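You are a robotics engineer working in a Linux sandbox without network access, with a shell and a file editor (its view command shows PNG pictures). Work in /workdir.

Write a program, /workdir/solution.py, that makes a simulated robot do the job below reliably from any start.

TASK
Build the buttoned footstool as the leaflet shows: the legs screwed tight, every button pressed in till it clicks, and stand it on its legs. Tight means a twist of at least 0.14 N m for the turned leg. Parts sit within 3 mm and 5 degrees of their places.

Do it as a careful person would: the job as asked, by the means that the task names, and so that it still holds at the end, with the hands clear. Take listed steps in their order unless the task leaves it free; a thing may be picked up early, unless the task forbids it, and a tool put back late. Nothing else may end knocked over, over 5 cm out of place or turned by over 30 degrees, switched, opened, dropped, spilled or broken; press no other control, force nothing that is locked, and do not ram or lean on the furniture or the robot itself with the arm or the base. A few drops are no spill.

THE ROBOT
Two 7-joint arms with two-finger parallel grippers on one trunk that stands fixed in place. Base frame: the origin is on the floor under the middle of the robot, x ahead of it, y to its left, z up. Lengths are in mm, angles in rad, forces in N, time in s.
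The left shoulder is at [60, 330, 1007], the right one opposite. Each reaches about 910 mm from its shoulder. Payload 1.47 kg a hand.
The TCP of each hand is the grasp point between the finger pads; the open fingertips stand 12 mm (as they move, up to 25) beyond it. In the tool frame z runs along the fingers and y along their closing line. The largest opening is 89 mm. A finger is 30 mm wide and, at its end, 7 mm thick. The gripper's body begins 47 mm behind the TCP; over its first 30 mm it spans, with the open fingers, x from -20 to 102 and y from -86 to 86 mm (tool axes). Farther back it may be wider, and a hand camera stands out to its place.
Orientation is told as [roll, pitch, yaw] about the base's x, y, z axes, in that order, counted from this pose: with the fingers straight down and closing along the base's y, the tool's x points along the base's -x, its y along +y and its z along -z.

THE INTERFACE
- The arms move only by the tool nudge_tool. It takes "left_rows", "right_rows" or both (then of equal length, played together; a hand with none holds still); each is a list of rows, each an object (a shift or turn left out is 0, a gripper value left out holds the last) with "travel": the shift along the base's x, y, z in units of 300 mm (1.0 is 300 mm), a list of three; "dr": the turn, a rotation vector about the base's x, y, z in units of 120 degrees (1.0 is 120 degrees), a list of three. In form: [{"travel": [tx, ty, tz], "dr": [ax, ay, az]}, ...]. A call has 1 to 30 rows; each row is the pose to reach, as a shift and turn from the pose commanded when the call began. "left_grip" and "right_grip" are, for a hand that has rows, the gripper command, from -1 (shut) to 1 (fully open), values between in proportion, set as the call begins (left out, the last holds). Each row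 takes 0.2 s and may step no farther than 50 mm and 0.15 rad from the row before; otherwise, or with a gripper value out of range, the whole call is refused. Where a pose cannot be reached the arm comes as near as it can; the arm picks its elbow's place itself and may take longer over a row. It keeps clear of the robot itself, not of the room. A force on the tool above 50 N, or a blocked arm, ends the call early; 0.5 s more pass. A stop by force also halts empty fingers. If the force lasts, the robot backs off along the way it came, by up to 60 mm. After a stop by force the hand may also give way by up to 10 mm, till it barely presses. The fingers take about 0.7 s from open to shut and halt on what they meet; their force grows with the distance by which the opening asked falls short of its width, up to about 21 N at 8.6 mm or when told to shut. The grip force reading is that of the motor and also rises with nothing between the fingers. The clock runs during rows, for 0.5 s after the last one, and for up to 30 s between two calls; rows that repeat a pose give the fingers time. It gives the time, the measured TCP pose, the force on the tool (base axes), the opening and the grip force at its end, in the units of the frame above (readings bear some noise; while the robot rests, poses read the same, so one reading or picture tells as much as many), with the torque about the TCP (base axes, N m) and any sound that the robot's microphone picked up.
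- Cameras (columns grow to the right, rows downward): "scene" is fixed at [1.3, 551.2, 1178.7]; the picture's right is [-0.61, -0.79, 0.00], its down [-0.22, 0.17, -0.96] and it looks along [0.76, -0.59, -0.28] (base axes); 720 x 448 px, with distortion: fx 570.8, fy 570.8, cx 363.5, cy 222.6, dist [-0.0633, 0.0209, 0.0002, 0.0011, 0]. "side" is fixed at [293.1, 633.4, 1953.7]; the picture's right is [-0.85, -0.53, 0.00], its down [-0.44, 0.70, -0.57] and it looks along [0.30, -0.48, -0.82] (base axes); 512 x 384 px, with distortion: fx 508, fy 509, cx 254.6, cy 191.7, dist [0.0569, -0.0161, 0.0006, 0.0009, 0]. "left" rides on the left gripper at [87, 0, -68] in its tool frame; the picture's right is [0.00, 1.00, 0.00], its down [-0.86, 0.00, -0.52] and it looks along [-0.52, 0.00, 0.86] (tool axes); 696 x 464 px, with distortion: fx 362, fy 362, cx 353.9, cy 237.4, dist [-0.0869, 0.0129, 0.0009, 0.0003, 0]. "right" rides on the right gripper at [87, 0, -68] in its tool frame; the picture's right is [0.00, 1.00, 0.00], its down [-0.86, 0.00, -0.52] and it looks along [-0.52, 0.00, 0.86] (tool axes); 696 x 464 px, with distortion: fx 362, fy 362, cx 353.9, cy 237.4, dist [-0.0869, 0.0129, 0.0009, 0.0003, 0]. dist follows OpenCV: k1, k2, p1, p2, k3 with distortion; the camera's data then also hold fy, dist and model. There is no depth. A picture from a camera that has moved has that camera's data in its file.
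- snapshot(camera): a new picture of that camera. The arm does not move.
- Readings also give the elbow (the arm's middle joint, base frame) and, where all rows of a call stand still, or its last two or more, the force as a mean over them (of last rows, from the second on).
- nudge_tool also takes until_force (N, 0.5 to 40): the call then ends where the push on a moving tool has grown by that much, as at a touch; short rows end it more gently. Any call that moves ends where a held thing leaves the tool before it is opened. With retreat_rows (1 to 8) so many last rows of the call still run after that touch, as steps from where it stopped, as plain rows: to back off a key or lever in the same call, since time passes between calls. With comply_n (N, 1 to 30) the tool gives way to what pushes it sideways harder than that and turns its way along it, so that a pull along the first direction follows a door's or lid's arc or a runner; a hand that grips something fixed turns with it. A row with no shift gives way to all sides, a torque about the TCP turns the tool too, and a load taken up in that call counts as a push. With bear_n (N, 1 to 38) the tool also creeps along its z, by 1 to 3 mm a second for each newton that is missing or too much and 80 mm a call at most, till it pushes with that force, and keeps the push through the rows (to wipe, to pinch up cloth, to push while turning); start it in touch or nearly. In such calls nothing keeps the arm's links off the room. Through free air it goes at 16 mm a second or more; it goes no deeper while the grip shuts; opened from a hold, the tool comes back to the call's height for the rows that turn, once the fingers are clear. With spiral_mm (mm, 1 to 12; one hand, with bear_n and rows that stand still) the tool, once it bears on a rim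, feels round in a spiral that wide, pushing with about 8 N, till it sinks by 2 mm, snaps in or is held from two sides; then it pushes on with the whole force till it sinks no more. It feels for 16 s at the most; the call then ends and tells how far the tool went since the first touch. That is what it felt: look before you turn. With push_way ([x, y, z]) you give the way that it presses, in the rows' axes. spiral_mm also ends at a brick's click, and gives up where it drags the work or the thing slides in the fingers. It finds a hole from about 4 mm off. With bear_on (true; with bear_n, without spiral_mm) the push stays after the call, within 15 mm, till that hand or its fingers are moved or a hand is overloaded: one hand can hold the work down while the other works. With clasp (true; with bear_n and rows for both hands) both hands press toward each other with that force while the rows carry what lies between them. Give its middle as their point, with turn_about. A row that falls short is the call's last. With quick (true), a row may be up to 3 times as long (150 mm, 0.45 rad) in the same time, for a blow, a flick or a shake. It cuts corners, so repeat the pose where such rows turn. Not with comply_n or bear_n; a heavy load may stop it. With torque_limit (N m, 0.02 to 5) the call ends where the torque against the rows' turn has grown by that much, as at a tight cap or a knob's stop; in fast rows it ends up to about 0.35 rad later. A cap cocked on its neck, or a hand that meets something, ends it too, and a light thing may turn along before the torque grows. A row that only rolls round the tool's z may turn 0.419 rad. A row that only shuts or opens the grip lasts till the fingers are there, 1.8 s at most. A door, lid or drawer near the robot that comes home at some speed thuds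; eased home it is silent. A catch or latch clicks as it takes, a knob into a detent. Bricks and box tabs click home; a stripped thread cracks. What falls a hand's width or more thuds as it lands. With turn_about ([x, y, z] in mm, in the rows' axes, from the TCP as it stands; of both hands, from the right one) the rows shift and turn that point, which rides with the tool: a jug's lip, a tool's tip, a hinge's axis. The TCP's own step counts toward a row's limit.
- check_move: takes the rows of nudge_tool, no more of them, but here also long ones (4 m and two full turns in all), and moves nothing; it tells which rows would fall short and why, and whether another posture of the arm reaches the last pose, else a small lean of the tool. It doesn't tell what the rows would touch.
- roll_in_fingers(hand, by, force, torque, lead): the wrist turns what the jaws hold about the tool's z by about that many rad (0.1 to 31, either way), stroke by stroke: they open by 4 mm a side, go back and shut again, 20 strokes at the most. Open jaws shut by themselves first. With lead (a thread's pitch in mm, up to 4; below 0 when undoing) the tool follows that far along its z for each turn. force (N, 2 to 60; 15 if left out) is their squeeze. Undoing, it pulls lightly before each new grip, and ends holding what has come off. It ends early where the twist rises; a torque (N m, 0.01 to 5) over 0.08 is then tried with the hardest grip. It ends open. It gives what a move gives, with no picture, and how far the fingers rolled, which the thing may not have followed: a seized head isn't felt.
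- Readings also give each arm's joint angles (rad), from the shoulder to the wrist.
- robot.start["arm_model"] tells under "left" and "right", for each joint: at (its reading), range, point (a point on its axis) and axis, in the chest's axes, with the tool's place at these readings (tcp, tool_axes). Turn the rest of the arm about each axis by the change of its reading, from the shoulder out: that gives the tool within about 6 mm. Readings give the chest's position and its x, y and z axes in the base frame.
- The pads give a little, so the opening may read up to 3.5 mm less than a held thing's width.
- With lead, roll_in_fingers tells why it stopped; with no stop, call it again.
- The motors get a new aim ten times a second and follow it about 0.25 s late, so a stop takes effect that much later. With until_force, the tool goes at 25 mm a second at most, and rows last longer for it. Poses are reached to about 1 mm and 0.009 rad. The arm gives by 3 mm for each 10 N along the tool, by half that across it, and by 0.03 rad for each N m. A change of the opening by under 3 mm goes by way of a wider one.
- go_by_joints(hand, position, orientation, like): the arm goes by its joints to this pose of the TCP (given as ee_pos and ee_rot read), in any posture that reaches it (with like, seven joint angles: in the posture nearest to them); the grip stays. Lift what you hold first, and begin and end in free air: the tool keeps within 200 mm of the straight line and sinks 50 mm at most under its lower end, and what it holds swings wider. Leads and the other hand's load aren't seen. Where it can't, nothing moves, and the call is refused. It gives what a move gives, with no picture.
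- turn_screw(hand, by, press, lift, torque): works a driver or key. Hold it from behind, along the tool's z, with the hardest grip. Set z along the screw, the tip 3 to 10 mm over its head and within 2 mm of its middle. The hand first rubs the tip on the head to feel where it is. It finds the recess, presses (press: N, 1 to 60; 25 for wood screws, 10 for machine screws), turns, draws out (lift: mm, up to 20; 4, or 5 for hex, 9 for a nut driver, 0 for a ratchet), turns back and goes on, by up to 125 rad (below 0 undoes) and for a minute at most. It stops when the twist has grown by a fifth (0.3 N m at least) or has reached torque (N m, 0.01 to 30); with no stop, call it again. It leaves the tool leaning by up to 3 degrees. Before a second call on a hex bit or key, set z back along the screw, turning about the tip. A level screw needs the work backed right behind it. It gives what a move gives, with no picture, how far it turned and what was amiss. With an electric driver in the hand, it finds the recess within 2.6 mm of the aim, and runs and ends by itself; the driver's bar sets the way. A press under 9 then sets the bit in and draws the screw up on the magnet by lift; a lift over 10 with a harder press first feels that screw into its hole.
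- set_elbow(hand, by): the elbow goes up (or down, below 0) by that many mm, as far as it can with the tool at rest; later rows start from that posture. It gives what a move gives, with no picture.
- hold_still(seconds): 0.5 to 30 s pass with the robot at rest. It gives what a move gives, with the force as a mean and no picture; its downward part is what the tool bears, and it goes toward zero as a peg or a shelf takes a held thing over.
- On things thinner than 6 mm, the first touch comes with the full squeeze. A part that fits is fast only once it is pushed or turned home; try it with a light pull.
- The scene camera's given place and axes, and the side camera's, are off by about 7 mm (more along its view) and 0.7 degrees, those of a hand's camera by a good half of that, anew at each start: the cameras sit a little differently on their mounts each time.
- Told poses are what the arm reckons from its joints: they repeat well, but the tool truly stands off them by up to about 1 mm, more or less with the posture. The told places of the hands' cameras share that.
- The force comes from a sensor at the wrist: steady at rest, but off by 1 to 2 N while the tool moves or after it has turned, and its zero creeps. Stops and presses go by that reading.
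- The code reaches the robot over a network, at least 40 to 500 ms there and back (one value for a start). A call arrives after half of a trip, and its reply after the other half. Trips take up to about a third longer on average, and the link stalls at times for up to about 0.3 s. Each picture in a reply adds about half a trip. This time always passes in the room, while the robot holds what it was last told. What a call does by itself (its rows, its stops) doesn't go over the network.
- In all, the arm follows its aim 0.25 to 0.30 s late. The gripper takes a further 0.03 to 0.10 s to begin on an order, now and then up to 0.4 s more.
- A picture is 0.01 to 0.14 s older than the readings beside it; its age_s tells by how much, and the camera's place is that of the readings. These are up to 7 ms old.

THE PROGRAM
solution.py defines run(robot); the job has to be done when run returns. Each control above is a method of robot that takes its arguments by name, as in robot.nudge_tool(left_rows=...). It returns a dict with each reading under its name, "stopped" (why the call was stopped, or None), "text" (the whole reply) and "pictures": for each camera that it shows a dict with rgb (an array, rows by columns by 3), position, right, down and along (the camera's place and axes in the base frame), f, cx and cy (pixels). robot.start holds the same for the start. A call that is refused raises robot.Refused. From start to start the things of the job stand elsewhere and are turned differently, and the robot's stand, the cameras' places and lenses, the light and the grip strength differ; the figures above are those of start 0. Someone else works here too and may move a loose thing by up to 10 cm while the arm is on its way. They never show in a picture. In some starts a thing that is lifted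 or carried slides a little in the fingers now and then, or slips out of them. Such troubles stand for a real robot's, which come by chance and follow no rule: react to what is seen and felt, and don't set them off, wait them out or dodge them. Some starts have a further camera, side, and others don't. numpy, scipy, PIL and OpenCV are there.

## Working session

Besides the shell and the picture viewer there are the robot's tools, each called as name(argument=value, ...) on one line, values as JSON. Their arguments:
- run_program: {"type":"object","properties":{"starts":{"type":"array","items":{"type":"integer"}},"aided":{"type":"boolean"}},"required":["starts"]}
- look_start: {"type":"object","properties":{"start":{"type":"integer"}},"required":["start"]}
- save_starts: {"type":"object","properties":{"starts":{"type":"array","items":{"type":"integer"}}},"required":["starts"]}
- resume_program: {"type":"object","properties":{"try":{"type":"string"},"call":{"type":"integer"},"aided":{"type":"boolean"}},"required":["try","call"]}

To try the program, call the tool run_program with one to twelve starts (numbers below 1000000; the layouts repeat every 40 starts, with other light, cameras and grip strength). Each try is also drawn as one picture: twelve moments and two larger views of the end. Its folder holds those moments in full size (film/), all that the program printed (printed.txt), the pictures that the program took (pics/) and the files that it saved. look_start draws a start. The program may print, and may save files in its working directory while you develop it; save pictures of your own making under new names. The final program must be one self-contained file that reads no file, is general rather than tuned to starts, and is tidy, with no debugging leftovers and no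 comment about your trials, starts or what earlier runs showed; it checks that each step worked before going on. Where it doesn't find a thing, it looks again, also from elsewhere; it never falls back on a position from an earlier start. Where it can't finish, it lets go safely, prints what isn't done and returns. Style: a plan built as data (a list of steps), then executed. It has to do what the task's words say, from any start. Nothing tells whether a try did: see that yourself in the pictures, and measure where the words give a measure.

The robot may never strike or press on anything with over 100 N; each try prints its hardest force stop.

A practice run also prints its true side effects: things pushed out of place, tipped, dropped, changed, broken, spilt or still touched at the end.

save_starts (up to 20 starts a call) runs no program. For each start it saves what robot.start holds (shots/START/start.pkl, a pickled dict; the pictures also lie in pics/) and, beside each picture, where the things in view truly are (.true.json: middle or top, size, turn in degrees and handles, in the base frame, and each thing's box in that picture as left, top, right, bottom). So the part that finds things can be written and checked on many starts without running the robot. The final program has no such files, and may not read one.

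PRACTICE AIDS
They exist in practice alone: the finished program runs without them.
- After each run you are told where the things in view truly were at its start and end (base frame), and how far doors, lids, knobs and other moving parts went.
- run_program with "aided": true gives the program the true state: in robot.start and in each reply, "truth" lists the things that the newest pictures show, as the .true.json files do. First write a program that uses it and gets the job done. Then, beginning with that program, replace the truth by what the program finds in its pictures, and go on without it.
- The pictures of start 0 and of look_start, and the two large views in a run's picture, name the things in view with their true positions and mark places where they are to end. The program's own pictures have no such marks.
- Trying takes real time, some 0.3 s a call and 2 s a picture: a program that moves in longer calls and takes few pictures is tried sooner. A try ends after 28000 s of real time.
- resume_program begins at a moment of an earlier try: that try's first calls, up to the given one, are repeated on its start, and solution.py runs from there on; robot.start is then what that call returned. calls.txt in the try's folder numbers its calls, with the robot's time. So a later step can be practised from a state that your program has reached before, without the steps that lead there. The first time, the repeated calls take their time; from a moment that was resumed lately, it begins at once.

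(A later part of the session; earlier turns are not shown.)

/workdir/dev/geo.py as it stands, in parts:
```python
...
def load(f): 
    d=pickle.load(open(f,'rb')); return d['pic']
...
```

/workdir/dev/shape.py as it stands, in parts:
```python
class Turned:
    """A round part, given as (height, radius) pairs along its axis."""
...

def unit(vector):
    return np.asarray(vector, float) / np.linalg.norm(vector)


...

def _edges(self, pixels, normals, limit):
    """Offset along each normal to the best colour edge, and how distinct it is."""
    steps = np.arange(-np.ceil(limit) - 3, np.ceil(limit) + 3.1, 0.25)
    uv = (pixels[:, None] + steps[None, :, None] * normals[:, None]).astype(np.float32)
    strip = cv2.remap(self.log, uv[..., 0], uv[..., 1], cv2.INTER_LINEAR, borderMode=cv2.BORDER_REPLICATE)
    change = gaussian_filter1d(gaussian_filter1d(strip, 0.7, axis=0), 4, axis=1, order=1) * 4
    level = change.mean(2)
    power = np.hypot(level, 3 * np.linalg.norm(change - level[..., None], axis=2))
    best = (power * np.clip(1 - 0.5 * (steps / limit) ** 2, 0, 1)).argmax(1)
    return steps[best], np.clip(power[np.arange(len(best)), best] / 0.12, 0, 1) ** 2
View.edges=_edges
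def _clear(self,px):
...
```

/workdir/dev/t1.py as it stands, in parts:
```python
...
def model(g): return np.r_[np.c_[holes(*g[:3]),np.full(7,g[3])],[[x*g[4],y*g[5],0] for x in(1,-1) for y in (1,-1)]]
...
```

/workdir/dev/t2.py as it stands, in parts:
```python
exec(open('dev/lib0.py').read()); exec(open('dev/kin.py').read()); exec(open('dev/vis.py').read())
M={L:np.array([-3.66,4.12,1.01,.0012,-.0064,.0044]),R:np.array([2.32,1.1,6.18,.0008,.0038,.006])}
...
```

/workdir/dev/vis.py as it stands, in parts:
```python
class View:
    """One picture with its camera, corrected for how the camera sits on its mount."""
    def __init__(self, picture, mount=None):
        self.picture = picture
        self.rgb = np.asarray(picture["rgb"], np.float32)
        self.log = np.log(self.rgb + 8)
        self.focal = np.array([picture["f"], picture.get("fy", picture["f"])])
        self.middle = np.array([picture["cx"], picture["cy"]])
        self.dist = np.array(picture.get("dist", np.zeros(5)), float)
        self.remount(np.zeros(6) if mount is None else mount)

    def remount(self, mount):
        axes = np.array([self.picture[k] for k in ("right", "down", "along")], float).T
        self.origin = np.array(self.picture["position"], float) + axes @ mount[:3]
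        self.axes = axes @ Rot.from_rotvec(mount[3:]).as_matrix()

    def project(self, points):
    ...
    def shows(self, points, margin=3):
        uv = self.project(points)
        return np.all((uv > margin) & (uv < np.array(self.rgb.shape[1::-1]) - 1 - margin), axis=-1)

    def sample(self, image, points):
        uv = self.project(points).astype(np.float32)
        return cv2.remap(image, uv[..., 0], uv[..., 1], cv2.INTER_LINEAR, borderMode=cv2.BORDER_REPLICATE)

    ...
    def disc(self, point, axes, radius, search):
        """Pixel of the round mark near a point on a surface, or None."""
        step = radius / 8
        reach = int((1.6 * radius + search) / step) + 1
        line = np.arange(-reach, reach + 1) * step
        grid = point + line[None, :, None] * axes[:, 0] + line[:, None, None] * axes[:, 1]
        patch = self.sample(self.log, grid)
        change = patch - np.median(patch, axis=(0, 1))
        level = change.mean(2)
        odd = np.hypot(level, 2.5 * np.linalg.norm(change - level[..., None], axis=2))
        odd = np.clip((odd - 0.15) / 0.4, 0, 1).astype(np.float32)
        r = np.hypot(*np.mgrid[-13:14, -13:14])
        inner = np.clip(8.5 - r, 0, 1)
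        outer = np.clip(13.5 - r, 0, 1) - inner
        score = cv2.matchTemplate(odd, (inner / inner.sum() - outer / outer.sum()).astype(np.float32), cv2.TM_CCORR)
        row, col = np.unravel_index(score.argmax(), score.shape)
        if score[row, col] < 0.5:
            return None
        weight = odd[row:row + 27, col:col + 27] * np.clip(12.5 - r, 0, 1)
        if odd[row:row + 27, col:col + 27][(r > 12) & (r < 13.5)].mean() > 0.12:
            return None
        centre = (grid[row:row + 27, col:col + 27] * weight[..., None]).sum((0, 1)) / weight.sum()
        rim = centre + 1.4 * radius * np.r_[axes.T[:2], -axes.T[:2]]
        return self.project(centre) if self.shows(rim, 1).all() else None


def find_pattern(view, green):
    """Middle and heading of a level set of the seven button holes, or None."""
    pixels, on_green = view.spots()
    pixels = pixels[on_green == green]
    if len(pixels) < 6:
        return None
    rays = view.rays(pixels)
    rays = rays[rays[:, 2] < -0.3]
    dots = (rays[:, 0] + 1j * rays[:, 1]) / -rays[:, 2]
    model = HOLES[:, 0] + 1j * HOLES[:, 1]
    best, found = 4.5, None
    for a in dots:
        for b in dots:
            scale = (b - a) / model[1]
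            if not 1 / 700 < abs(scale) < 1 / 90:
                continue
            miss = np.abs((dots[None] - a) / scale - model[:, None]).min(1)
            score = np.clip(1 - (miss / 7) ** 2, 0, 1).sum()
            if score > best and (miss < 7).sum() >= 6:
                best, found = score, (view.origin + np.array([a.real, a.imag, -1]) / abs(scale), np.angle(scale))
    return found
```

```bash
cd /workdir; sed -n '9,13p' runs/005_start0/calls.txt; mkdir -p src
cat > src/a_base.py <<'EOF'
"""Builds the buttoned footstool: legs, turning it over, pad, buttons.

Lengths are in mm and angles in degrees, unless a name says otherwise.
"""
import cv2
import numpy as np
from scipy.ndimage import gaussian_filter1d
from scipy.optimize import least_squares
from scipy.spatial import cKDTree
from scipy.spatial.transform import Rotation as Rot

LEFT, RIGHT = "left", "right"
SIDE = {LEFT: 1, RIGHT: -1}
X, Y, Z = np.eye(3)


class Trouble(Exception):
    """A step did not work out."""


# ---------------------------------------------------------------- geometry

def unit(vector):
    return np.asarray(vector, float) / np.linalg.norm(vector)


def across(axis):
    """Two unit columns at right angles to an axis and to each other."""
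    first = unit(np.cross(axis, np.eye(3)[np.abs(axis).argmin()]))
    return np.c_[first, np.cross(axis, first)]


def turn(axis, angle):
    return Rot.from_rotvec(unit(axis) * np.radians(angle)).as_matrix()


def heading(vector):
    return np.degrees(np.arctan2(vector[1], vector[0]))


def wrap(angle, period=360):
    return (angle + period / 2) % period - period / 2


def flat_distance(a, b):
    return np.linalg.norm(np.subtract(a, b)[..., :2], axis=-1)


def at_height(point, height):
    return np.array([point[0], point[1], height], float)


class Pose:
    """A place and three axes (the columns of a rotation)."""

    def __init__(self, at, axes=np.eye(3)):
        self.at = np.array(at, float)
        self.axes = np.array(axes, float)

    def __matmul__(self, other):
        return Pose(self.world(other.at), self.axes @ other.axes)

    def __add__(self, shift):
        return Pose(self.at + shift, self.axes)

    def inverse(self):
        return Pose(-self.at @ self.axes, self.axes.T)

    def world(self, points):
        return np.asarray(points, float) @ self.axes.T + self.at

    def local(self, points):
        return (np.asarray(points, float) - self.at) @ self.axes

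    def back(self, distance):
        return self + -distance * self.axes[:, 2]

    def swung(self, point, axis, angle):
        rotation = turn(axis, angle)
        return Pose(point + rotation @ (self.at - point), rotation @ self.axes)

    def turn_to(self, other):
        return Rot.from_matrix(other.axes @ self.axes.T).as_rotvec()

    def toward(self, other, share):
        return Pose(self.at + share * (other.at - self.at),
                    Rot.from_rotvec(share * self.turn_to(other)).as_matrix() @ self.axes)


EOF
cat > src/b_rig.py <<'EOF'
# ---------------------------------------------------------------- the robot

DOWN = np.diag([-1.0, 1.0, -1.0])
OPEN = 89.0
SHUT = 0.0


def tool_axes(lean, way, spin=180):
    """Fingers leaning from straight down toward a heading; with spin 180 the camera is on top."""
    return turn(Z, way) @ turn(Y, -lean) @ turn(Z, spin) @ DOWN


def tip_length(width):
    """How far the fingertips stand beyond the TCP at an opening."""
    return np.interp(width, [0, 25, 50, 70, OPEN], [25, 24.3, 21.5, 17.5, 12])


class Arm:
    """One arm's kinematics, used to choose postures with the elbow upright."""

    def __init__(self, model, chest):
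        self.zero = np.array(model["at"])
        self.low, self.high = np.array(model["range"]).T + [[0.08], [-0.08]]
        self.low[3] = 0.45
        self.points = chest.world(model["point"])
        self.ways = np.array(model["axis"]) @ chest.axes.T
        self.tool = chest @ Pose(model["tcp"], np.array(model["tool_axes"]).T)
        self.shoulder = self.points[0]

    def forward(self, angles):
        """The tool's pose and a point of each joint."""
        link, joints = Pose(np.zeros(3)), []
        for point, rotation in zip(self.points, Rot.from_rotvec(self.ways * (angles - self.zero)[:, None]).as_matrix()):
            joints.append(link.world(point))
            link = link @ Pose(point - rotation @ point, rotation)
        return link @ self.tool, np.array(joints)

    def posture(self, goal, roll=None, swivel=0.0):
        """Joint angles that reach a pose, or None; roll is a hint for the last joint."""
        def miss(angles):
            tool = self.forward(angles)[0]
            return np.r_[tool.at - goal.at, 200 * tool.turn_to(goal), 3 * (angles[2] - swivel)]

        for last in (0, -2, 2) if roll is None else (roll,):
            fit = least_squares(miss, [0.4, 0.5, swivel, 1.3, 0, 1.0, last], bounds=(self.low, self.high),
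                                xtol=1e-4, ftol=1e-4, max_nfev=40)
            if np.linalg.norm(fit.fun[:6]) < 1:
                return fit.x
        return None


class Rig:
    """The robot's calls, in terms of poses in the base frame."""

    def __init__(self, robot):
        self.robot = robot
        self.reply = robot.start
        chest = Pose(robot.start["chest position"], np.array(robot.start["chest axes"]).T)
        self.arms = {hand: Arm(robot.start["arm_model"][hand], chest) for hand in SIDE}
        self.aim = {hand: self.pose(hand) for hand in SIDE}
        self.mounts = {hand: np.zeros(6) for hand in SIDE}

    def call(self, name, **arguments):
        try:
            reply = getattr(self.robot, name)(**arguments)
        except self.robot.Refused as refusal:
            raise Trouble(f"{name} was refused: {refusal}") from refusal
        if "left_ee_pos" in reply:
            self.reply = reply
        return reply

    def pose(self, hand):
        return Pose(self.reply[hand + "_ee_pos"], Rot.from_euler("xyz", self.reply[hand + "_ee_rot"]).as_matrix() @ DOWN)

    def width(self, hand):
        return self.reply[hand + "_width"]

    def force(self, hand):
        return np.array(self.reply[hand + "_force"], float)

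    def bearing(self, hand, point):
        return heading(point - self.arms[hand].shoulder)

    def look(self, camera):
        picture = self.call("snapshot", camera=camera)["pictures"][camera]
        view = View(picture, self.mounts.get(camera))
        if camera in SIDE:
            view.hide_fingers(self.pose(camera), self.width(camera))
        return view

    def travel(self, hand, goal, roll=None, swivel=0.0):
        """Goes through free air by the joints, so that the elbow ends where it is meant to."""
        angles = self.arms[hand].posture(goal, roll, swivel)
        if angles is None:
            raise Trouble(f"the {hand} hand cannot reach {goal.at.round()}")
        reply = self.call("go_by_joints", hand=hand, position=goal.at.tolist(), like=angles.tolist(),
                          orientation=Rot.from_matrix(goal.axes @ DOWN).as_euler("xyz").tolist())
        self.aim[hand] = self.pose(hand) if reply["stopped"] else goal
        if reply["stopped"]:
            raise Trouble(reply["stopped"])

    def follow(self, paths, widths=None, **options):
        """Plays a list of poses for each hand. Tells whether one of the asked-for stops ended it."""
        for first in range(0, len(next(iter(paths.values()))), 30):
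            arguments = dict(options)
            for hand, path in paths.items():
                aim = self.aim[hand]
                arguments[hand + "_rows"] = [{"travel": ((pose.at - aim.at) / 300).tolist(),
                                              "dr": (aim.turn_to(pose) / np.radians(120)).tolist()}
                                             for pose in path[first:first + 30]]
                if widths and widths.get(hand) is not None:
                    arguments[hand + "_grip"] = float(np.clip(2 * widths[hand] / OPEN - 1, -1, 1))
            reply = self.call("nudge_tool", **arguments)
            short = "out of reach" in reply["text"]
            for hand, path in paths.items():
                lost = reply["stopped"] or short or "bear_n" in options
                self.aim[hand] = self.pose(hand) if lost else path[first:first + 30][-1]
            if reply["stopped"] and "as was asked" in reply["stopped"]:
                return True
            if reply["stopped"] or short:
                raise Trouble(reply["stopped"] or "a pose was out of reach")
        return False

    def move_both(self, goals, width=None, step=40.0, rest=0, **options):
        """Straight moves to a pose for each hand."""
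        rows = 1
        for hand, goal in goals.items():
            aim = self.aim[hand]
            rows = max(rows, int(np.ceil(max(np.linalg.norm(goal.at - aim.at) / step,
                                             np.linalg.norm(aim.turn_to(goal)) / 0.13))))
        shares = np.minimum(np.arange(1, rows + rest + 1) / rows, 1)
        paths = {hand: [self.aim[hand].toward(goal, share) for share in shares] for hand, goal in goals.items()}
        return self.follow(paths, dict.fromkeys(goals, width), **options)

    def move(self, hand, goal, width=None, **options):
        return self.move_both({hand: goal}, width, **options)

    def shift(self, hand, by, width=None, **options):
        return self.move(hand, self.aim[hand] + by, width, **options)

    def grip(self, hands, width, rest=2):
        hands = [hands] if isinstance(hands, str) else hands
        self.move_both({hand: self.aim[hand] for hand in hands}, width, rest=rest)

    def bring(self, hand, point, target, within=0.35):
        """Trims the hand's place till a point that rides with the tool is at the target."""
        for _ in range(3):
            miss = target - self.pose(hand).world(point)
            if np.linalg.norm(miss * [1, 1, 0.3]) < within:
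                return
            self.shift(hand, miss, step=20)


EOF
python3 - <<'EOF'
v=open('dev/vis.py').read(); s=open('dev/shape.py').read()
turned=s[:s.index('def unit(')]
edges=s[s.index('def _edges'):s.index('View.edges=')].replace('def _edges','def edges')
edges=''.join('    '+l if l.strip() else l for l in edges.splitlines(True))
extra='''    def hide(self, corners):
        """Marks the part of the picture that a convex thing covers."""
        cv2.fillConvexPoly(self.hidden, cv2.convexHull(np.round(self.project(corners)).astype(np.int32)), 1)

    def hide_fingers(self, tool, width):
        tip = tip_length(width)
        for side in (1, -1):
            self.hide(tool.world([[x, side * (width / 2 + y), z] for x in (-16.5, 16.5)
                                  for y, z in ((-0.5, tip + 1.5), (10, tip + 1.5), (-0.5, tip - 38), (22, tip - 38))]))
            self.hide(tool.world([[x, side * (width / 2 + y), z] for x in (-16.5, 16.5)
                                  for y, z in ((0, tip - 36), (22, tip - 36), (-12, -47), (50, -47))]))

    def clear(self, pixels):
        """Which pixels lie inside the picture and are not hidden."""
        inside = np.clip(pixels, 4, np.array(self.hidden.shape[::-1]) - 5)
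        spot = inside.astype(int)
        return np.all(inside == pixels, axis=-1) & (self.hidden[spot[..., 1], spot[..., 0]] == 0)

'''
v=v.replace("    def sample(self",extra+edges+"\n    def sample(self")
v=v.replace("        self.focal =","        self.hidden = np.zeros(self.rgb.shape[:2], np.uint8)\n        self.focal =")
v=v.replace("return self.project(centre) if self.shows(rim, 1).all() else None","return self.project(centre) if self.clear(self.project(rim)).all() else None")
i=v.index('def find_pattern')
open('src/c_view.py','w').write('# ---------------------------------------------------------------- pictures\n\n'+v[:i]+turned)
open('src/d_find.py','w').write('''# ---------------------------------------------------------------- the parts

# The frame's own axes: x along its length, z toward the legs, the origin in the middle of its underside.
HALF_LENGTH, HALF_WIDTH, THICKNESS, RAIL = 140.0, 100.0, 40.0, 18.0
HOLES = np.array([[0, 0, 0], [76, 0, 0], [-76, 0, 0], [38, 43, 0], [38, -43, 0], [-38, 43, 0], [-38, -43, 0]], float)
SOCKETS = np.array([[102, 62, 0], [102, -62, 0], [-102, 62, 0], [-102, -62, 0]], float)
UNDER_MARKS = [(hole - 22.5 * Z, 3.6) for hole in HOLES] + [(socket, 7.5) for socket in SOCKETS]

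# A leg's heights count from its collar toward its foot.
LEG_LENGTH, STUD, KNOB = 90.0, 15.0, 26.0
LEG = Turned([(0, 17.5), (12, 17.5), (17.5, 12.5), (26, 14.9), (35, 15.8), (50, 14), (70.5, 10.7), (73, 12.6),
              (85, 12.6), (90, 9)])

# A button's heights count from the top of its head.
HEAD = Turned([(-9, 11.3), (-4, 11.3), (-2.3, 9), (-1, 6), (0, 3)])


'''+v[i:].replace("best, found = score, (view.origin + np.array([a.real, a.imag, -1]) / abs(scale), np.angle(scale))","best = score\n                found = Pose(view.origin + np.array([a.real, a.imag, -1]) / abs(scale), turn(Z, np.angle(scale, True)))")+'''

def sight_marks(view, pose, marks, search=4.0):
    """The marks (point, radius) of a part that show near their expected places, and their pixels."""
    seen = [(point, view.disc(pose.world(point), pose.axes, radius, search)) for point, radius in marks
            if view.shows(pose.world(point))]
    seen = [(point, pixel) for point, pixel in seen if pixel is not None]
    return np.reshape([point for point, _ in seen], (-1, 3)), np.reshape([pixel for _, pixel in seen], (-1, 2))


def fit_marks(view, pose, marks, search=4.0, free=False, least=4):
    """A part's pose from its marks, or None. Unless it is free, it only slides and turns on the level."""
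    points, pixels = sight_marks(view, pose, marks, search)
    if len(points) < least:
        return None

    def moved(change):
        x, y, yaw, z, roll, pitch = np.r_[change, np.zeros(6 - len(change))]
        return Pose(pose.at + [x, y, z], Rot.from_rotvec(np.array([roll, pitch, yaw]) / 100).as_matrix() @ pose.axes)

    fit = least_squares(lambda change: (view.project(moved(change).world(points)) - pixels).ravel(),
                        np.zeros(6 if free else 3), loss="soft_l1")
    good = np.linalg.norm(fit.fun.reshape(-1, 2), axis=1) < 2.5
    return moved(fit.x) if good.sum() >= max(least, 0.7 * len(points)) else None


def same_way(pose, like):
    """A part looks the same after half a turn: picks the reading nearer to a known one."""
    return pose if pose.axes[:, 0] @ like.axes[:, 0] > 0 else Pose(pose.at, pose.axes @ turn(Z, 180))


def calibrate(views):
    """Fits the hand cameras' mounts and the upturned frame's pose to (hand, view) pairs, or gives None."""
    sightings, first = [], None
    for hand, view in views:
        pattern = find_pattern(view, green=False)
        if pattern is not None:
            first = first or pattern + 22.5 * Z
            points, pixels = sight_marks(view, same_way(pattern, first) + 22.5 * Z, UNDER_MARKS)
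            if len(points) >= 7:
                sightings.append((hand, view, points, pixels))
    if any(sum(seen[0] == hand for seen in sightings) < 3 for hand in SIDE):
        return None

    def unpack(values):
        scale = np.array([1, 1, 1, 0.01, 0.01, 0.01])
        return (Pose(first.at + values[:3], turn(Z, values[3]) @ first.axes),
                {LEFT: values[4:10] * scale, RIGHT: values[10:] * scale})

    def misses(values):
        frame, mounts = unpack(values)
        parts = [values[4:] / np.tile([6, 6, 6, 1, 1, 1], 2)]
        for hand, view, points, pixels in sightings:
            view.remount(mounts[hand])
            parts.append((view.project(frame.world(points)) - pixels).ravel())
        return np.concatenate(parts)

    fit = least_squares(misses, np.zeros(16), loss="soft_l1")
    return unpack(fit.x) if fit.fun[12:].std() < 1.5 else None


def redness(view):
    return cv2.GaussianBlur(view.log[..., 0] - view.log[..., 1], (0, 0), 1.2)


def level_grid(middle, reach, step):
    xs, ys = np.meshgrid(np.arange(-reach[0], reach[0], step), np.arange(-reach[1], reach[1], step), indexing="ij")
    return middle + xs[..., None] * X + ys[..., None] * Y


def peaks(grid, score, least, apart):
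    """The best places of a scored grid, some way apart."""
    score = score.copy()
    while score.max() > least:
        place = grid[np.unravel_index(score.argmax(), score.shape)]
        score[flat_distance(grid, place) < apart] = 0
        yield place


def find_legs(views, frame):
    """The collars of the legs that stand beside the frame."""
    grid = level_grid(frame.at - 22 * Z, (250, 450), 2.5)
    hits, looks = np.zeros(grid.shape[:2]), np.zeros(grid.shape[:2])
    for view in views:
        dark_wood = (redness(view) > 0.3).astype(np.float32)
        for height, radius in ((8, 14), (35, 13), (60, 10), (84, 10)):
            for way in (X, Y, -X, -Y):
                points = grid + height * Z + radius * way
                seen = view.clear(view.project(points))
                hits += seen * view.sample(dark_wood, points)
                looks += seen
    score = cv2.GaussianBlur(hits / np.maximum(looks, 24), (0, 0), 1)
    score[np.all(np.abs(frame.local(grid)[..., :2]) < [HALF_LENGTH + 15, HALF_WIDTH + 15], axis=-1)] = 0
    fits = [LEG.fit(views, place, Z, np.diag([5, 5, 1]), reach=5) for place in peaks(grid, score, 0.7, 40)]
    return [base for base, _, share in sorted(fits, key=lambda fit: -fit[2]) if share > 0.6]


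''')
EOF
cat > src/e_job.py <<'EOF'
# ---------------------------------------------------------------- the job

TIGHT = 0.25
PITCH = 1.25


class Job:
    """What is known of the parts, and the steps that put them together."""

    def __init__(self, robot):
        self.rig = Rig(robot)
        self.frame = None
        self.home = None
        self.legs = []
        self.filled = []

    # ---- looking

    def park(self, hand):
        rest = Pose([470, SIDE[hand] * 270, 1020], tool_axes(0, 0, SIDE[hand] * 150))
        if np.linalg.norm(self.rig.aim[hand].at - rest.at) > 5:
            self.rig.travel(hand, rest)

    def survey(self):
        """Finds the frame and the legs, and how the hand cameras sit."""
        rig = self.rig
        self.park(LEFT)
        views = []
        for hand in (RIGHT, LEFT):
            side = SIDE[hand]
            for x, y, z, lean, way, spin in ((600, 90, 970, 0, 0, 20), (660, 0, 960, 12, -30, 120),
                                             (650, 30, 960, 25, -15, 195), (660, 190, 980, 22, 0, 180),
                                             (700, 160, 960, 15, -20, 290)):
                rig.travel(hand, Pose([x, side * y, z], tool_axes(lean, side * way, side * spin)))
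                views.append((hand, rig.look(hand)))
            self.park(hand)
        result = calibrate(views)
        if result is None:
            raise Trouble("the frame was not found")
        self.frame, rig.mounts = result
        for hand, view in views:
            view.remount(rig.mounts[hand])
        self.home = Pose(self.frame.at - THICKNESS * Z, turn(Z, wrap(heading(self.frame.axes[:, 1]), 180)))
        self.legs = find_legs([view for _, view in views], self.frame)
        if len(self.legs) < 4:
            raise Trouble("not all legs were found")

    def track_frame(self, view):
        """Updates the upturned frame's pose from a picture; tells whether it shows there."""
        pose = fit_marks(view, self.frame, UNDER_MARKS, search=6)
        if pose is None:
            pattern = find_pattern(view, green=False)
            if pattern is not None:
                guess = Pose(at_height(pattern.at, self.frame.at[2]), same_way(pattern, self.frame).axes)
                pose = fit_marks(view, guess, UNDER_MARKS, search=6)
        self.frame = pose or self.frame
        return pose is not None

    # ---- legs

    def socket_for(self, hand):
        free = [index for index in range(4) if index not in self.filled]
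        return min(free, key=lambda index: flat_distance(self.frame.world(SOCKETS[index]), self.rig.arms[hand].shoulder))

    def pick_leg(self):
        """Draws the next leg from the rack; gives its collar and axis in the tool's axes."""
        rig = self.rig
        self.legs.sort(key=lambda leg: self.home.local(leg) @ [-0.3, -1, 0])
        base = self.legs[0]
        axes = tool_axes(15, rig.bearing(RIGHT, base))
        rig.travel(RIGHT, Pose(base + 165 * Z, axes).back(6))
        rig.move(RIGHT, Pose(base + 120 * Z, axes).back(6), 50, rest=1)
        base, _, share = LEG.fit([rig.look(RIGHT)], base, Z, np.diag([3, 3, 0.3]))
        if share < 0.5:
            raise Trouble("the leg is not where it was")
        rig.move(RIGHT, Pose(base + 75 * Z, axes).back(6), step=20)
        rig.bring(RIGHT, 6 * Z, base + 75 * Z)
        rig.grip(RIGHT, SHUT)
        if abs(rig.width(RIGHT) - KNOB) > 4:
            raise Trouble("the fingers missed the leg")
        tool = rig.pose(RIGHT)
        rig.shift(RIGHT, 18 * Z, step=6)
        rig.shift(RIGHT, 45 * Z, step=20)
        self.legs.pop(0)
        return tool.local(base), Z @ tool.axes

    def set_leg(self, hand):
        """Stands a leg in the free socket nearest to a hand."""
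        rig = self.rig
        base, axis = self.pick_leg()
        index = self.socket_for(hand)
        socket = self.frame.world(SOCKETS[index])
        axes = tool_axes(15, rig.bearing(RIGHT, socket))
        rig.move(RIGHT, Pose(socket + (STUD + 30) * Z - axes @ base, axes), step=25, rest=1)
        view, tool = rig.look(RIGHT), rig.pose(RIGHT)
        if not self.track_frame(view):
            raise Trouble("the frame is not where it was")
        socket = self.frame.world(SOCKETS[index])
        closing = tool.axes[:, 1]
        seen, seen_axis, share = LEG.fit([view], tool.world(base), tool.axes @ axis, 3 * np.eye(3), [0.05 * closing], pivot=75)
        log('in hand', tool.local(seen - STUD * seen_axis) - (base - STUD * axis), seen_axis, share)
        tip = base - STUD * axis
        for offset in search_pattern(1.3, 2):
            rig.bring(RIGHT, tip, socket + offset + 3 * Z)
            rig.shift(RIGHT, -12 * Z, step=3, until_force=3)
            depth = socket[2] - rig.pose(RIGHT).world(tip)[2]
            log('peck', offset, depth)
            if depth > 5:
                break
            rig.shift(RIGHT, (depth + 3) * Z)
        else:
            raise Trouble("the stud did not find its socket")
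        rig.grip(RIGHT, 46)
        rig.shift(RIGHT, 50 * Z, step=25)
        self.filled.append(index)

    def screw_leg(self, hand):
        """Spins the last leg down with long, light strokes, then tightens it."""
        rig = self.rig
        self.park(LEFT if hand == RIGHT else RIGHT)
        socket = self.frame.world(SOCKETS[self.filled[-1]])
        way = rig.bearing(hand, socket)
        rig.travel(hand, Pose(socket + 135 * Z, tool_axes(8, way)))
        view = rig.look(hand)
        self.track_frame(view)
        base, axis, share = LEG.fit([view], self.frame.world(SOCKETS[self.filled[-1]]) + 5 * Z, Z,
                                    np.diag([0.5, 0.5, 1]), [0.03 * X, 0.03 * Y])
        log('standing', self.frame.local(base), axis, share)
        if share < 0.5:
            raise Trouble("the leg does not stand in its socket")
        middle = Pose(at_height(base, socket[2] + 84), tool_axes(0, way))
        rig.move(hand, middle, 42, step=20)
        rig.bring(hand, np.zeros(3), middle.at)
        middle = rig.aim[hand]
        spare = np.degrees(rig.reply[hand + "_joint angles"][6]) * SIDE[hand]
        stroke = [middle.swung(middle.at, Z, angle - spare) for angle in np.linspace(162, -162, 15)]
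        rig.follow({hand: [middle.swung(middle.at, Z, angle) for angle in np.linspace(0, 162 - spare, 10)[1:]]})
        for count in range(4):
            if count:
                rig.follow({hand: stroke[-2::-1]})
            rig.grip(hand, KNOB - 4, rest=1)
            rig.follow({hand: stroke[1:]})
            rig.grip(hand, 38, rest=0)
        rig.follow({hand: stroke[-2:4:-1]})
        reply = rig.call("roll_in_fingers", hand=hand, by=12, force=15, torque=TIGHT, lead=PITCH)
        rig.aim[hand] = rig.pose(hand)
        rig.shift(hand, 0 * Z, 50)
        rig.move(hand, Pose(socket + 135 * Z, turn(turn(Z, way) @ Y, -8) @ rig.aim[hand].axes), step=25)
        if "torque asked" not in (reply["stopped"] or ""):
            raise Trouble("the leg did not come tight")
        rig.travel(hand, Pose(socket + 150 * Z, tool_axes(20, way)))
        view = rig.look(hand)
        self.track_frame(view)
        base, axis, share = LEG.fit([view], self.frame.world(SOCKETS[self.filled[-1]]), Z, np.diag([0.5, 0.5, 5]))
        log('seated', self.frame.local(base), share)

    def turn_frame(self, quarters, place):
        """Slides the frame round by its left rail, so that another corner comes within reach."""
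        rig = self.rig
        self.park(RIGHT)
        rails = [self.frame.world(way * (half - RAIL / 2))
                 for way, half in ((X, HALF_LENGTH), (-X, HALF_LENGTH), (Y, HALF_WIDTH), (-Y, HALF_WIDTH))]
        rail = max(rails, key=lambda point: point[1])
        pinch = self.frame.inverse() @ Pose(rail - 15 * Z, tool_axes(20, heading(rail - self.frame.at) - 90)).back(24)
        rig.travel(LEFT, self.frame @ pinch + [-30, 0, 150])
        if not self.track_frame(rig.look(LEFT)):
            raise Trouble("the frame is not where it was")
        rig.move(LEFT, self.frame @ pinch + 35 * Z, 38)
        rig.move(LEFT, self.frame @ pinch, step=15)
        rig.grip(LEFT, SHUT)
        if abs(rig.width(LEFT) - RAIL) > 4:
            raise Trouble("the fingers missed the rail")
        level = self.frame.at[2] + 1.5
        free = Pose(at_height(self.home.world([30, -2, 0]), level), self.frame.axes)
        angle = 90 * quarters + wrap(heading(self.home.axes[:, 0]) - heading(free.axes[:, 0]), 90)
        turned = free.swung(free.at, Z, angle)
        goal = Pose(at_height(self.home.world([*place, 0]), level), turned.axes)
        path = ([self.frame.toward(free, share) for share in np.linspace(0, 1, 5)[1:]]
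                + [free.swung(free.at, Z, part) for part in np.linspace(0, angle, 17)[1:]]
                + [turned.toward(goal, share) for share in np.linspace(0, 1, 6)[1:]])
        rig.follow({LEFT: [pose @ pinch for pose in path]})
        rig.shift(LEFT, -1.5 * Z, 38, rest=2)
        self.frame = goal + -1.5 * Z
        rig.shift(LEFT, 140 * Z, OPEN)
        if not self.track_frame(rig.look(LEFT)):
            raise Trouble("the frame was lost from view")
        log('turned', goal.local(self.frame.at), heading(goal.axes[:, 0]), heading(self.frame.axes[:, 0]))
        self.park(LEFT)


def search_pattern(spacing, rings):
    """Level offsets in growing rings about a spot."""
    yield np.zeros(3)
    for ring in range(1, rings + 1):
        for angle in np.linspace(0, 360, 6 * ring, endpoint=False):
            yield turn(Z, angle) @ X * spacing * ring


EOF
cat > src/f_plan.py <<'EOF'
PLAN = [
    ("find the parts", Job.survey, ()),
    ("set the first leg in", Job.set_leg, (RIGHT,)),
    ("screw the first leg tight", Job.screw_leg, (RIGHT,)),
    ("slide the frame a quarter round", Job.turn_frame, (1, (10, -55))),
    ("set the second leg in", Job.set_leg, (RIGHT,)),
    ("screw the second leg tight", Job.screw_leg, (RIGHT,)),
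    ("slide the frame a quarter round again", Job.turn_frame, (1, (-30, -25))),
    ("set the third leg in", Job.set_leg, (LEFT,)),
    ("screw the third leg tight", Job.screw_leg, (LEFT,)),
    ("set the fourth leg in", Job.set_leg, (RIGHT,)),
    ("screw the fourth leg tight", Job.screw_leg, (RIGHT,)),
]


def run(robot):
    job = Job(robot)
    for name, step, arguments in PLAN:
        step(job, *arguments)
EOF
cat > dev/hook.py <<'EOF'


# ======== dev hook
import pickle as _pk, traceback as _tb, time as _tm
np.set_printoptions(precision=2, suppress=True, linewidth=200)
_N = [_BASE]; _TR = {}
def log(*a):
    with open('log.txt', 'a') as f: print('   #', *[round(float(x), 2) if isinstance(x, float) else x for x in a], file=f)
_call = Rig.call
def _logged(self, name, **kw):
    try: o = _call(self, name, **kw)
    except Trouble as e:
        log('REFUSED', e); raise
    _N[0] += 1
    with open('log.txt', 'a') as f:
        if name == 'snapshot':
            print(_N[0], 'snap', kw['camera'], file=f)
            _pk.dump({'pic': o['pictures'][kw['camera']], 'cam': kw['camera'], 'truth': o.get('truth'), 'mounts': self.mounts, 'read': {k: v for k, v in self.reply.items() if k != 'pictures'}}, open('v%03d.pkl' % _N[0], 'wb'))
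            for t in o.get('truth') or []:
                k = (t['name'], tuple(t['centre']), t['yaw'], t['tilt'])
                if k not in _TR and 'board' not in t['name'] and 'leaflet' not in t['name']:
                    _TR[k] = 1; print('      TRUE', *k, t['foot_top_z'], file=f)
        elif 'left_ee_pos' in o:
            hs = [h for h in SIDE if h + '_rows' in kw or kw.get('hand') == h] or list(SIDE)
            for h in hs:
                print(_N[0], name[:5], h[0].upper(), 't', o['t'], o[h + '_ee_pos'], 'F', o[h + '_force'], 'T', o[h + '_wrist_torque'], 'w', o[h + '_width'], 'g', o[h + '_grip_force'], 'q', np.round(o[h + '_joint angles'], 1).tolist(), 'ey', round(o[h + '_elbow'][1]), file=f)
            ex = [l for l in o['text'].split('\n') if not l.startswith(('left_', 'right_', 't:', 'chest', 'pictures', 'truth', 'left joints allow', 'right joints allow'))]
            if ex: print('      !', ' | '.join(ex).replace("the force on the tool changed by as much as was asked; the commanded pose now lies on the row's line, as far along as the tool got", 'touch')[:500], file=f)
        else: print(_N[0], name, o['text'][:300].replace('\n', ' | '), file=f)
    return o
Rig.call = _logged
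_init = Job.__init__
def _init2(self, robot):
    st = _pk.loads(_STATE) if _STATE else None
    if st:
        for k, v in st['start'].items(): robot.start[k] = v
    _init(self, robot)
    for t in robot.start.get('truth') or []: _TR[(t['name'], tuple(t['centre']), t['yaw'], t['tilt'])] = 1
    if st:
        self.__dict__.update(_un(st['job'])); self.rig.mounts = st['mounts']; self.rig.aim = _un(st['aim'])
Job.__init__ = _init2
def _en(v):
    if isinstance(v, Pose): return ('POSE', v.at.tolist(), v.axes.tolist())
    if isinstance(v, dict): return {k: _en(x) for k, x in v.items()}
    if isinstance(v, list): return [_en(x) for x in v]
    return v
def _un(v):
    if isinstance(v, tuple) and len(v) == 3 and isinstance(v[0], str) and v[0] == 'POSE': return Pose(v[1], v[2])
    if isinstance(v, dict): return {k: _un(x) for k, x in v.items()}
    if isinstance(v, list): return [_un(x) for x in v]
    return v
def _dump(job, i):
    _pk.dump({'call': _N[0], 'job': _en({k: v for k, v in job.__dict__.items() if k != 'rig'}), 'mounts': job.rig.mounts, 'aim': _en(job.rig.aim),
              'start': {k: job.rig.robot.start[k] for k in ('arm_model', 'chest position', 'chest axes')}}, open('state_%d.pkl' % i, 'wb'))
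def _wrap(i, name, step):
    def go(job, *a):
        log('=== STEP', i, name, 'call', _N[0], 't', job.rig.reply['t'], 'cpu %.0f' % _tm.process_time())
        try: r = step(job, *a)
        except Exception as e:
            log('TROUBLE', repr(e), _tb.format_exc() if not isinstance(e, Trouble) else [f.name for f in _tb.extract_tb(e.__traceback__)]); raise
        _dump(job, i + 1)
        return r
    return go
PLAN = [(s[0], _wrap(i, s[0], s[1]), *s[2:]) for i, s in enumerate(PLAN)][_FIRST:_LAST]
EOF
cat > dev/mk.py <<'EOF'
"""mk.py [--from RUN STEP] [--to STEP] [--extra FILE] [--final]"""
import sys,glob,pickle
a=sys.argv[1:]
s=''.join(open(f).read() for f in sorted(glob.glob('/workdir/src/*.py')))
if '--final' not in a:
    st,first,base,last=b'',0,0,None
    if '--from' in a:
        run,first=a[a.index('--from')+1],int(a[a.index('--from')+2])
        st=open(f'{run}/state_{first}.pkl','rb').read(); base=pickle.loads(st)['call']; print('resume',run,'call',base)
    if '--to' in a: last=int(a[a.index('--to')+1])
    if '--extra' in a: s+='\n\n'+open(a[a.index('--extra')+1]).read()
    s+=f'\n_STATE={st!r}\n_FIRST={first}\n_LAST={last}\n_BASE={base}\n'+open('/workdir/dev/hook.py').read()
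compile(s,'s','exec'); open('/workdir/solution.py','w').write(s)
EOF
cat > dev/env.py <<'EOF'
import glob,pickle,time,sys
for _f in sorted(glob.glob('/workdir/src/*.py')): exec(compile(open(_f).read(),_f,'exec'))
np.set_printoptions(precision=2,suppress=True,linewidth=200)
log=print
def loadv(f,mount=None):
    d=pickle.load(open(f,'rb')); cam=d.get('cam') or ('left' if 'left' in f else 'right')
    v=View(d['pic'],mount if mount is not None else d.get('mounts',{}).get(cam)); v.truth=d['truth']; v.read=r=d['read']; v.cam=cam
    if cam in SIDE:
        v.tool=Pose(r[cam+'_ee_pos'],Rot.from_euler('xyz',r[cam+'_ee_rot']).as_matrix()@DOWN); v.hide_fingers(v.tool,r[cam+'_width'])
    return v
_s=pickle.load(open('/workdir/shots/0/start.pkl','rb'))
ARMS={h:Arm(_s['arm_model'][h],Pose(_s['chest position'])) for h in SIDE}
EOF
python3 - <<'EOF'
exec(open('dev/env.py').read())
ba=pickle.load(open('dev/ba.pkl','rb'))
for d,x in ba.items():
    V=[loadv(f'{d}/{h}{i}.pkl',x[4+6*(h==RIGHT):10+6*(h==RIGHT)]*[1,1,1,.01,.01,.01]) for h in SIDE for i in range(5)]
    t=time.time(); l=find_legs(V,Pose(x[:3],turn(Z,x[3]))); print(d,len(l),np.round(l[0]),time.time()-t)
for hand in SIDE:
  side=SIDE[hand]
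  for x, y, z, lean, way, spin in ((470,270,1020,0,0,150),(600, 90, 970, 0, 0, 20), (660, 0, 960, 12, -30, 120),(650, 30, 960, 25, -15, 195), (660, 190, 980, 22, 0, 180),(700, 160, 960, 15, -20, 290),(768,175,952,15,-12,180),(665,-115,935,15,-36,180)):
    t=time.time();print(ARMS[hand].posture(Pose([x, side * y, z], tool_axes(lean, side * way, side * spin))),round(time.time()-t,2))
  break
EOF
python3 dev/mk.py
```

```text
9 17.3 s nudge_tool
10 18.4 s nudge_tool
11 19.4 s nudge_tool
12 22.3 s nudge_tool
13 22.5 s snapshot
runs/007_start0 4 [ 659. -183.  787.] 1.9205851554870605
runs/007_start1 4 [ 662. -202.  788.] 1.6197388172149658
runs/007_start10 4 [ 651. -212.  788.] 1.7458877563476562
runs/007_start12 4 [ 730. -174.  788.] 1.7408802509307861
runs/007_start15 4 [ 649. -313.  789.] 1.5575151443481445
runs/007_start2 4 [ 645. -226.  787.] 1.5978209972381592
runs/007_start5 4 [ 667. -225.  788.] 1.5872015953063965
runs/007_start6 4 [ 726. -225.  787.] 1.6145193576812744
[ 0.15 -0.21 -0.    2.11 -0.    1.24 -0.38] 0.01
[ 0.42  0.41  0.    1.49 -0.    1.24 -2.37] 0.04
[ 0.5   0.6   0.    1.28  0.01  1.05 -1.07] 0.03
[ 0.49  0.38 -0.    1.72 -0.17  0.62  0.61] 0.01
[ 0.25  0.23 -0.    1.84 -0.15  0.7   0.35] 0.01
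[ 0.26  0.47 -0.01  1.51  0.04  0.9   1.8 ] 0.04
[ 0.22  0.74 -0.    1.1  -0.    1.04  0.01] 0.01
[ 0.63  0.9   0.    0.87 -0.    1.11  0.01] 0.01
```

```bash
cd /workdir && ls && ls src dev runs && wc -l src/*.py dev/*.py
```

```text
dev
my
pics
runs
shots
solution.py
src
start0
dev:
ba.pkl
e1.py
e2.py
e3.py
e4.py
e5.py
env.py
geo.py
hook.py
kin.py
lib0.py
mk.py
mont.py
shape.py
t1.py
t2.py
t3.py
vis.py

runs:
002_start1
003_start0
004_start0
005_start0
006_start0
007_start0
007_start1
007_start10
007_start12
007_start15
007_start2
007_start5
007_start6

src:
a_base.py
b_rig.py
c_view.py
d_find.py
e_job.py
f_plan.py
   89 src/a_base.py
  153 src/b_rig.py
  197 src/c_view.py
  136 src/d_find.py
  198 src/e_job.py
   19 src/f_plan.py
   26 dev/e1.py
   25 dev/e2.py
   19 dev/e3.py
   26 dev/e4.py
   15 dev/e5.py
   12 dev/env.py
   26 dev/geo.py
   64 dev/hook.py
   23 dev/kin.py
   74 dev/lib0.py
   13 dev/mk.py
    9 dev/mont.py
  109 dev/shape.py
   27 dev/t1.py
   14 dev/t2.py
   42 dev/t3.py
  106 dev/vis.py
 1422 total
```

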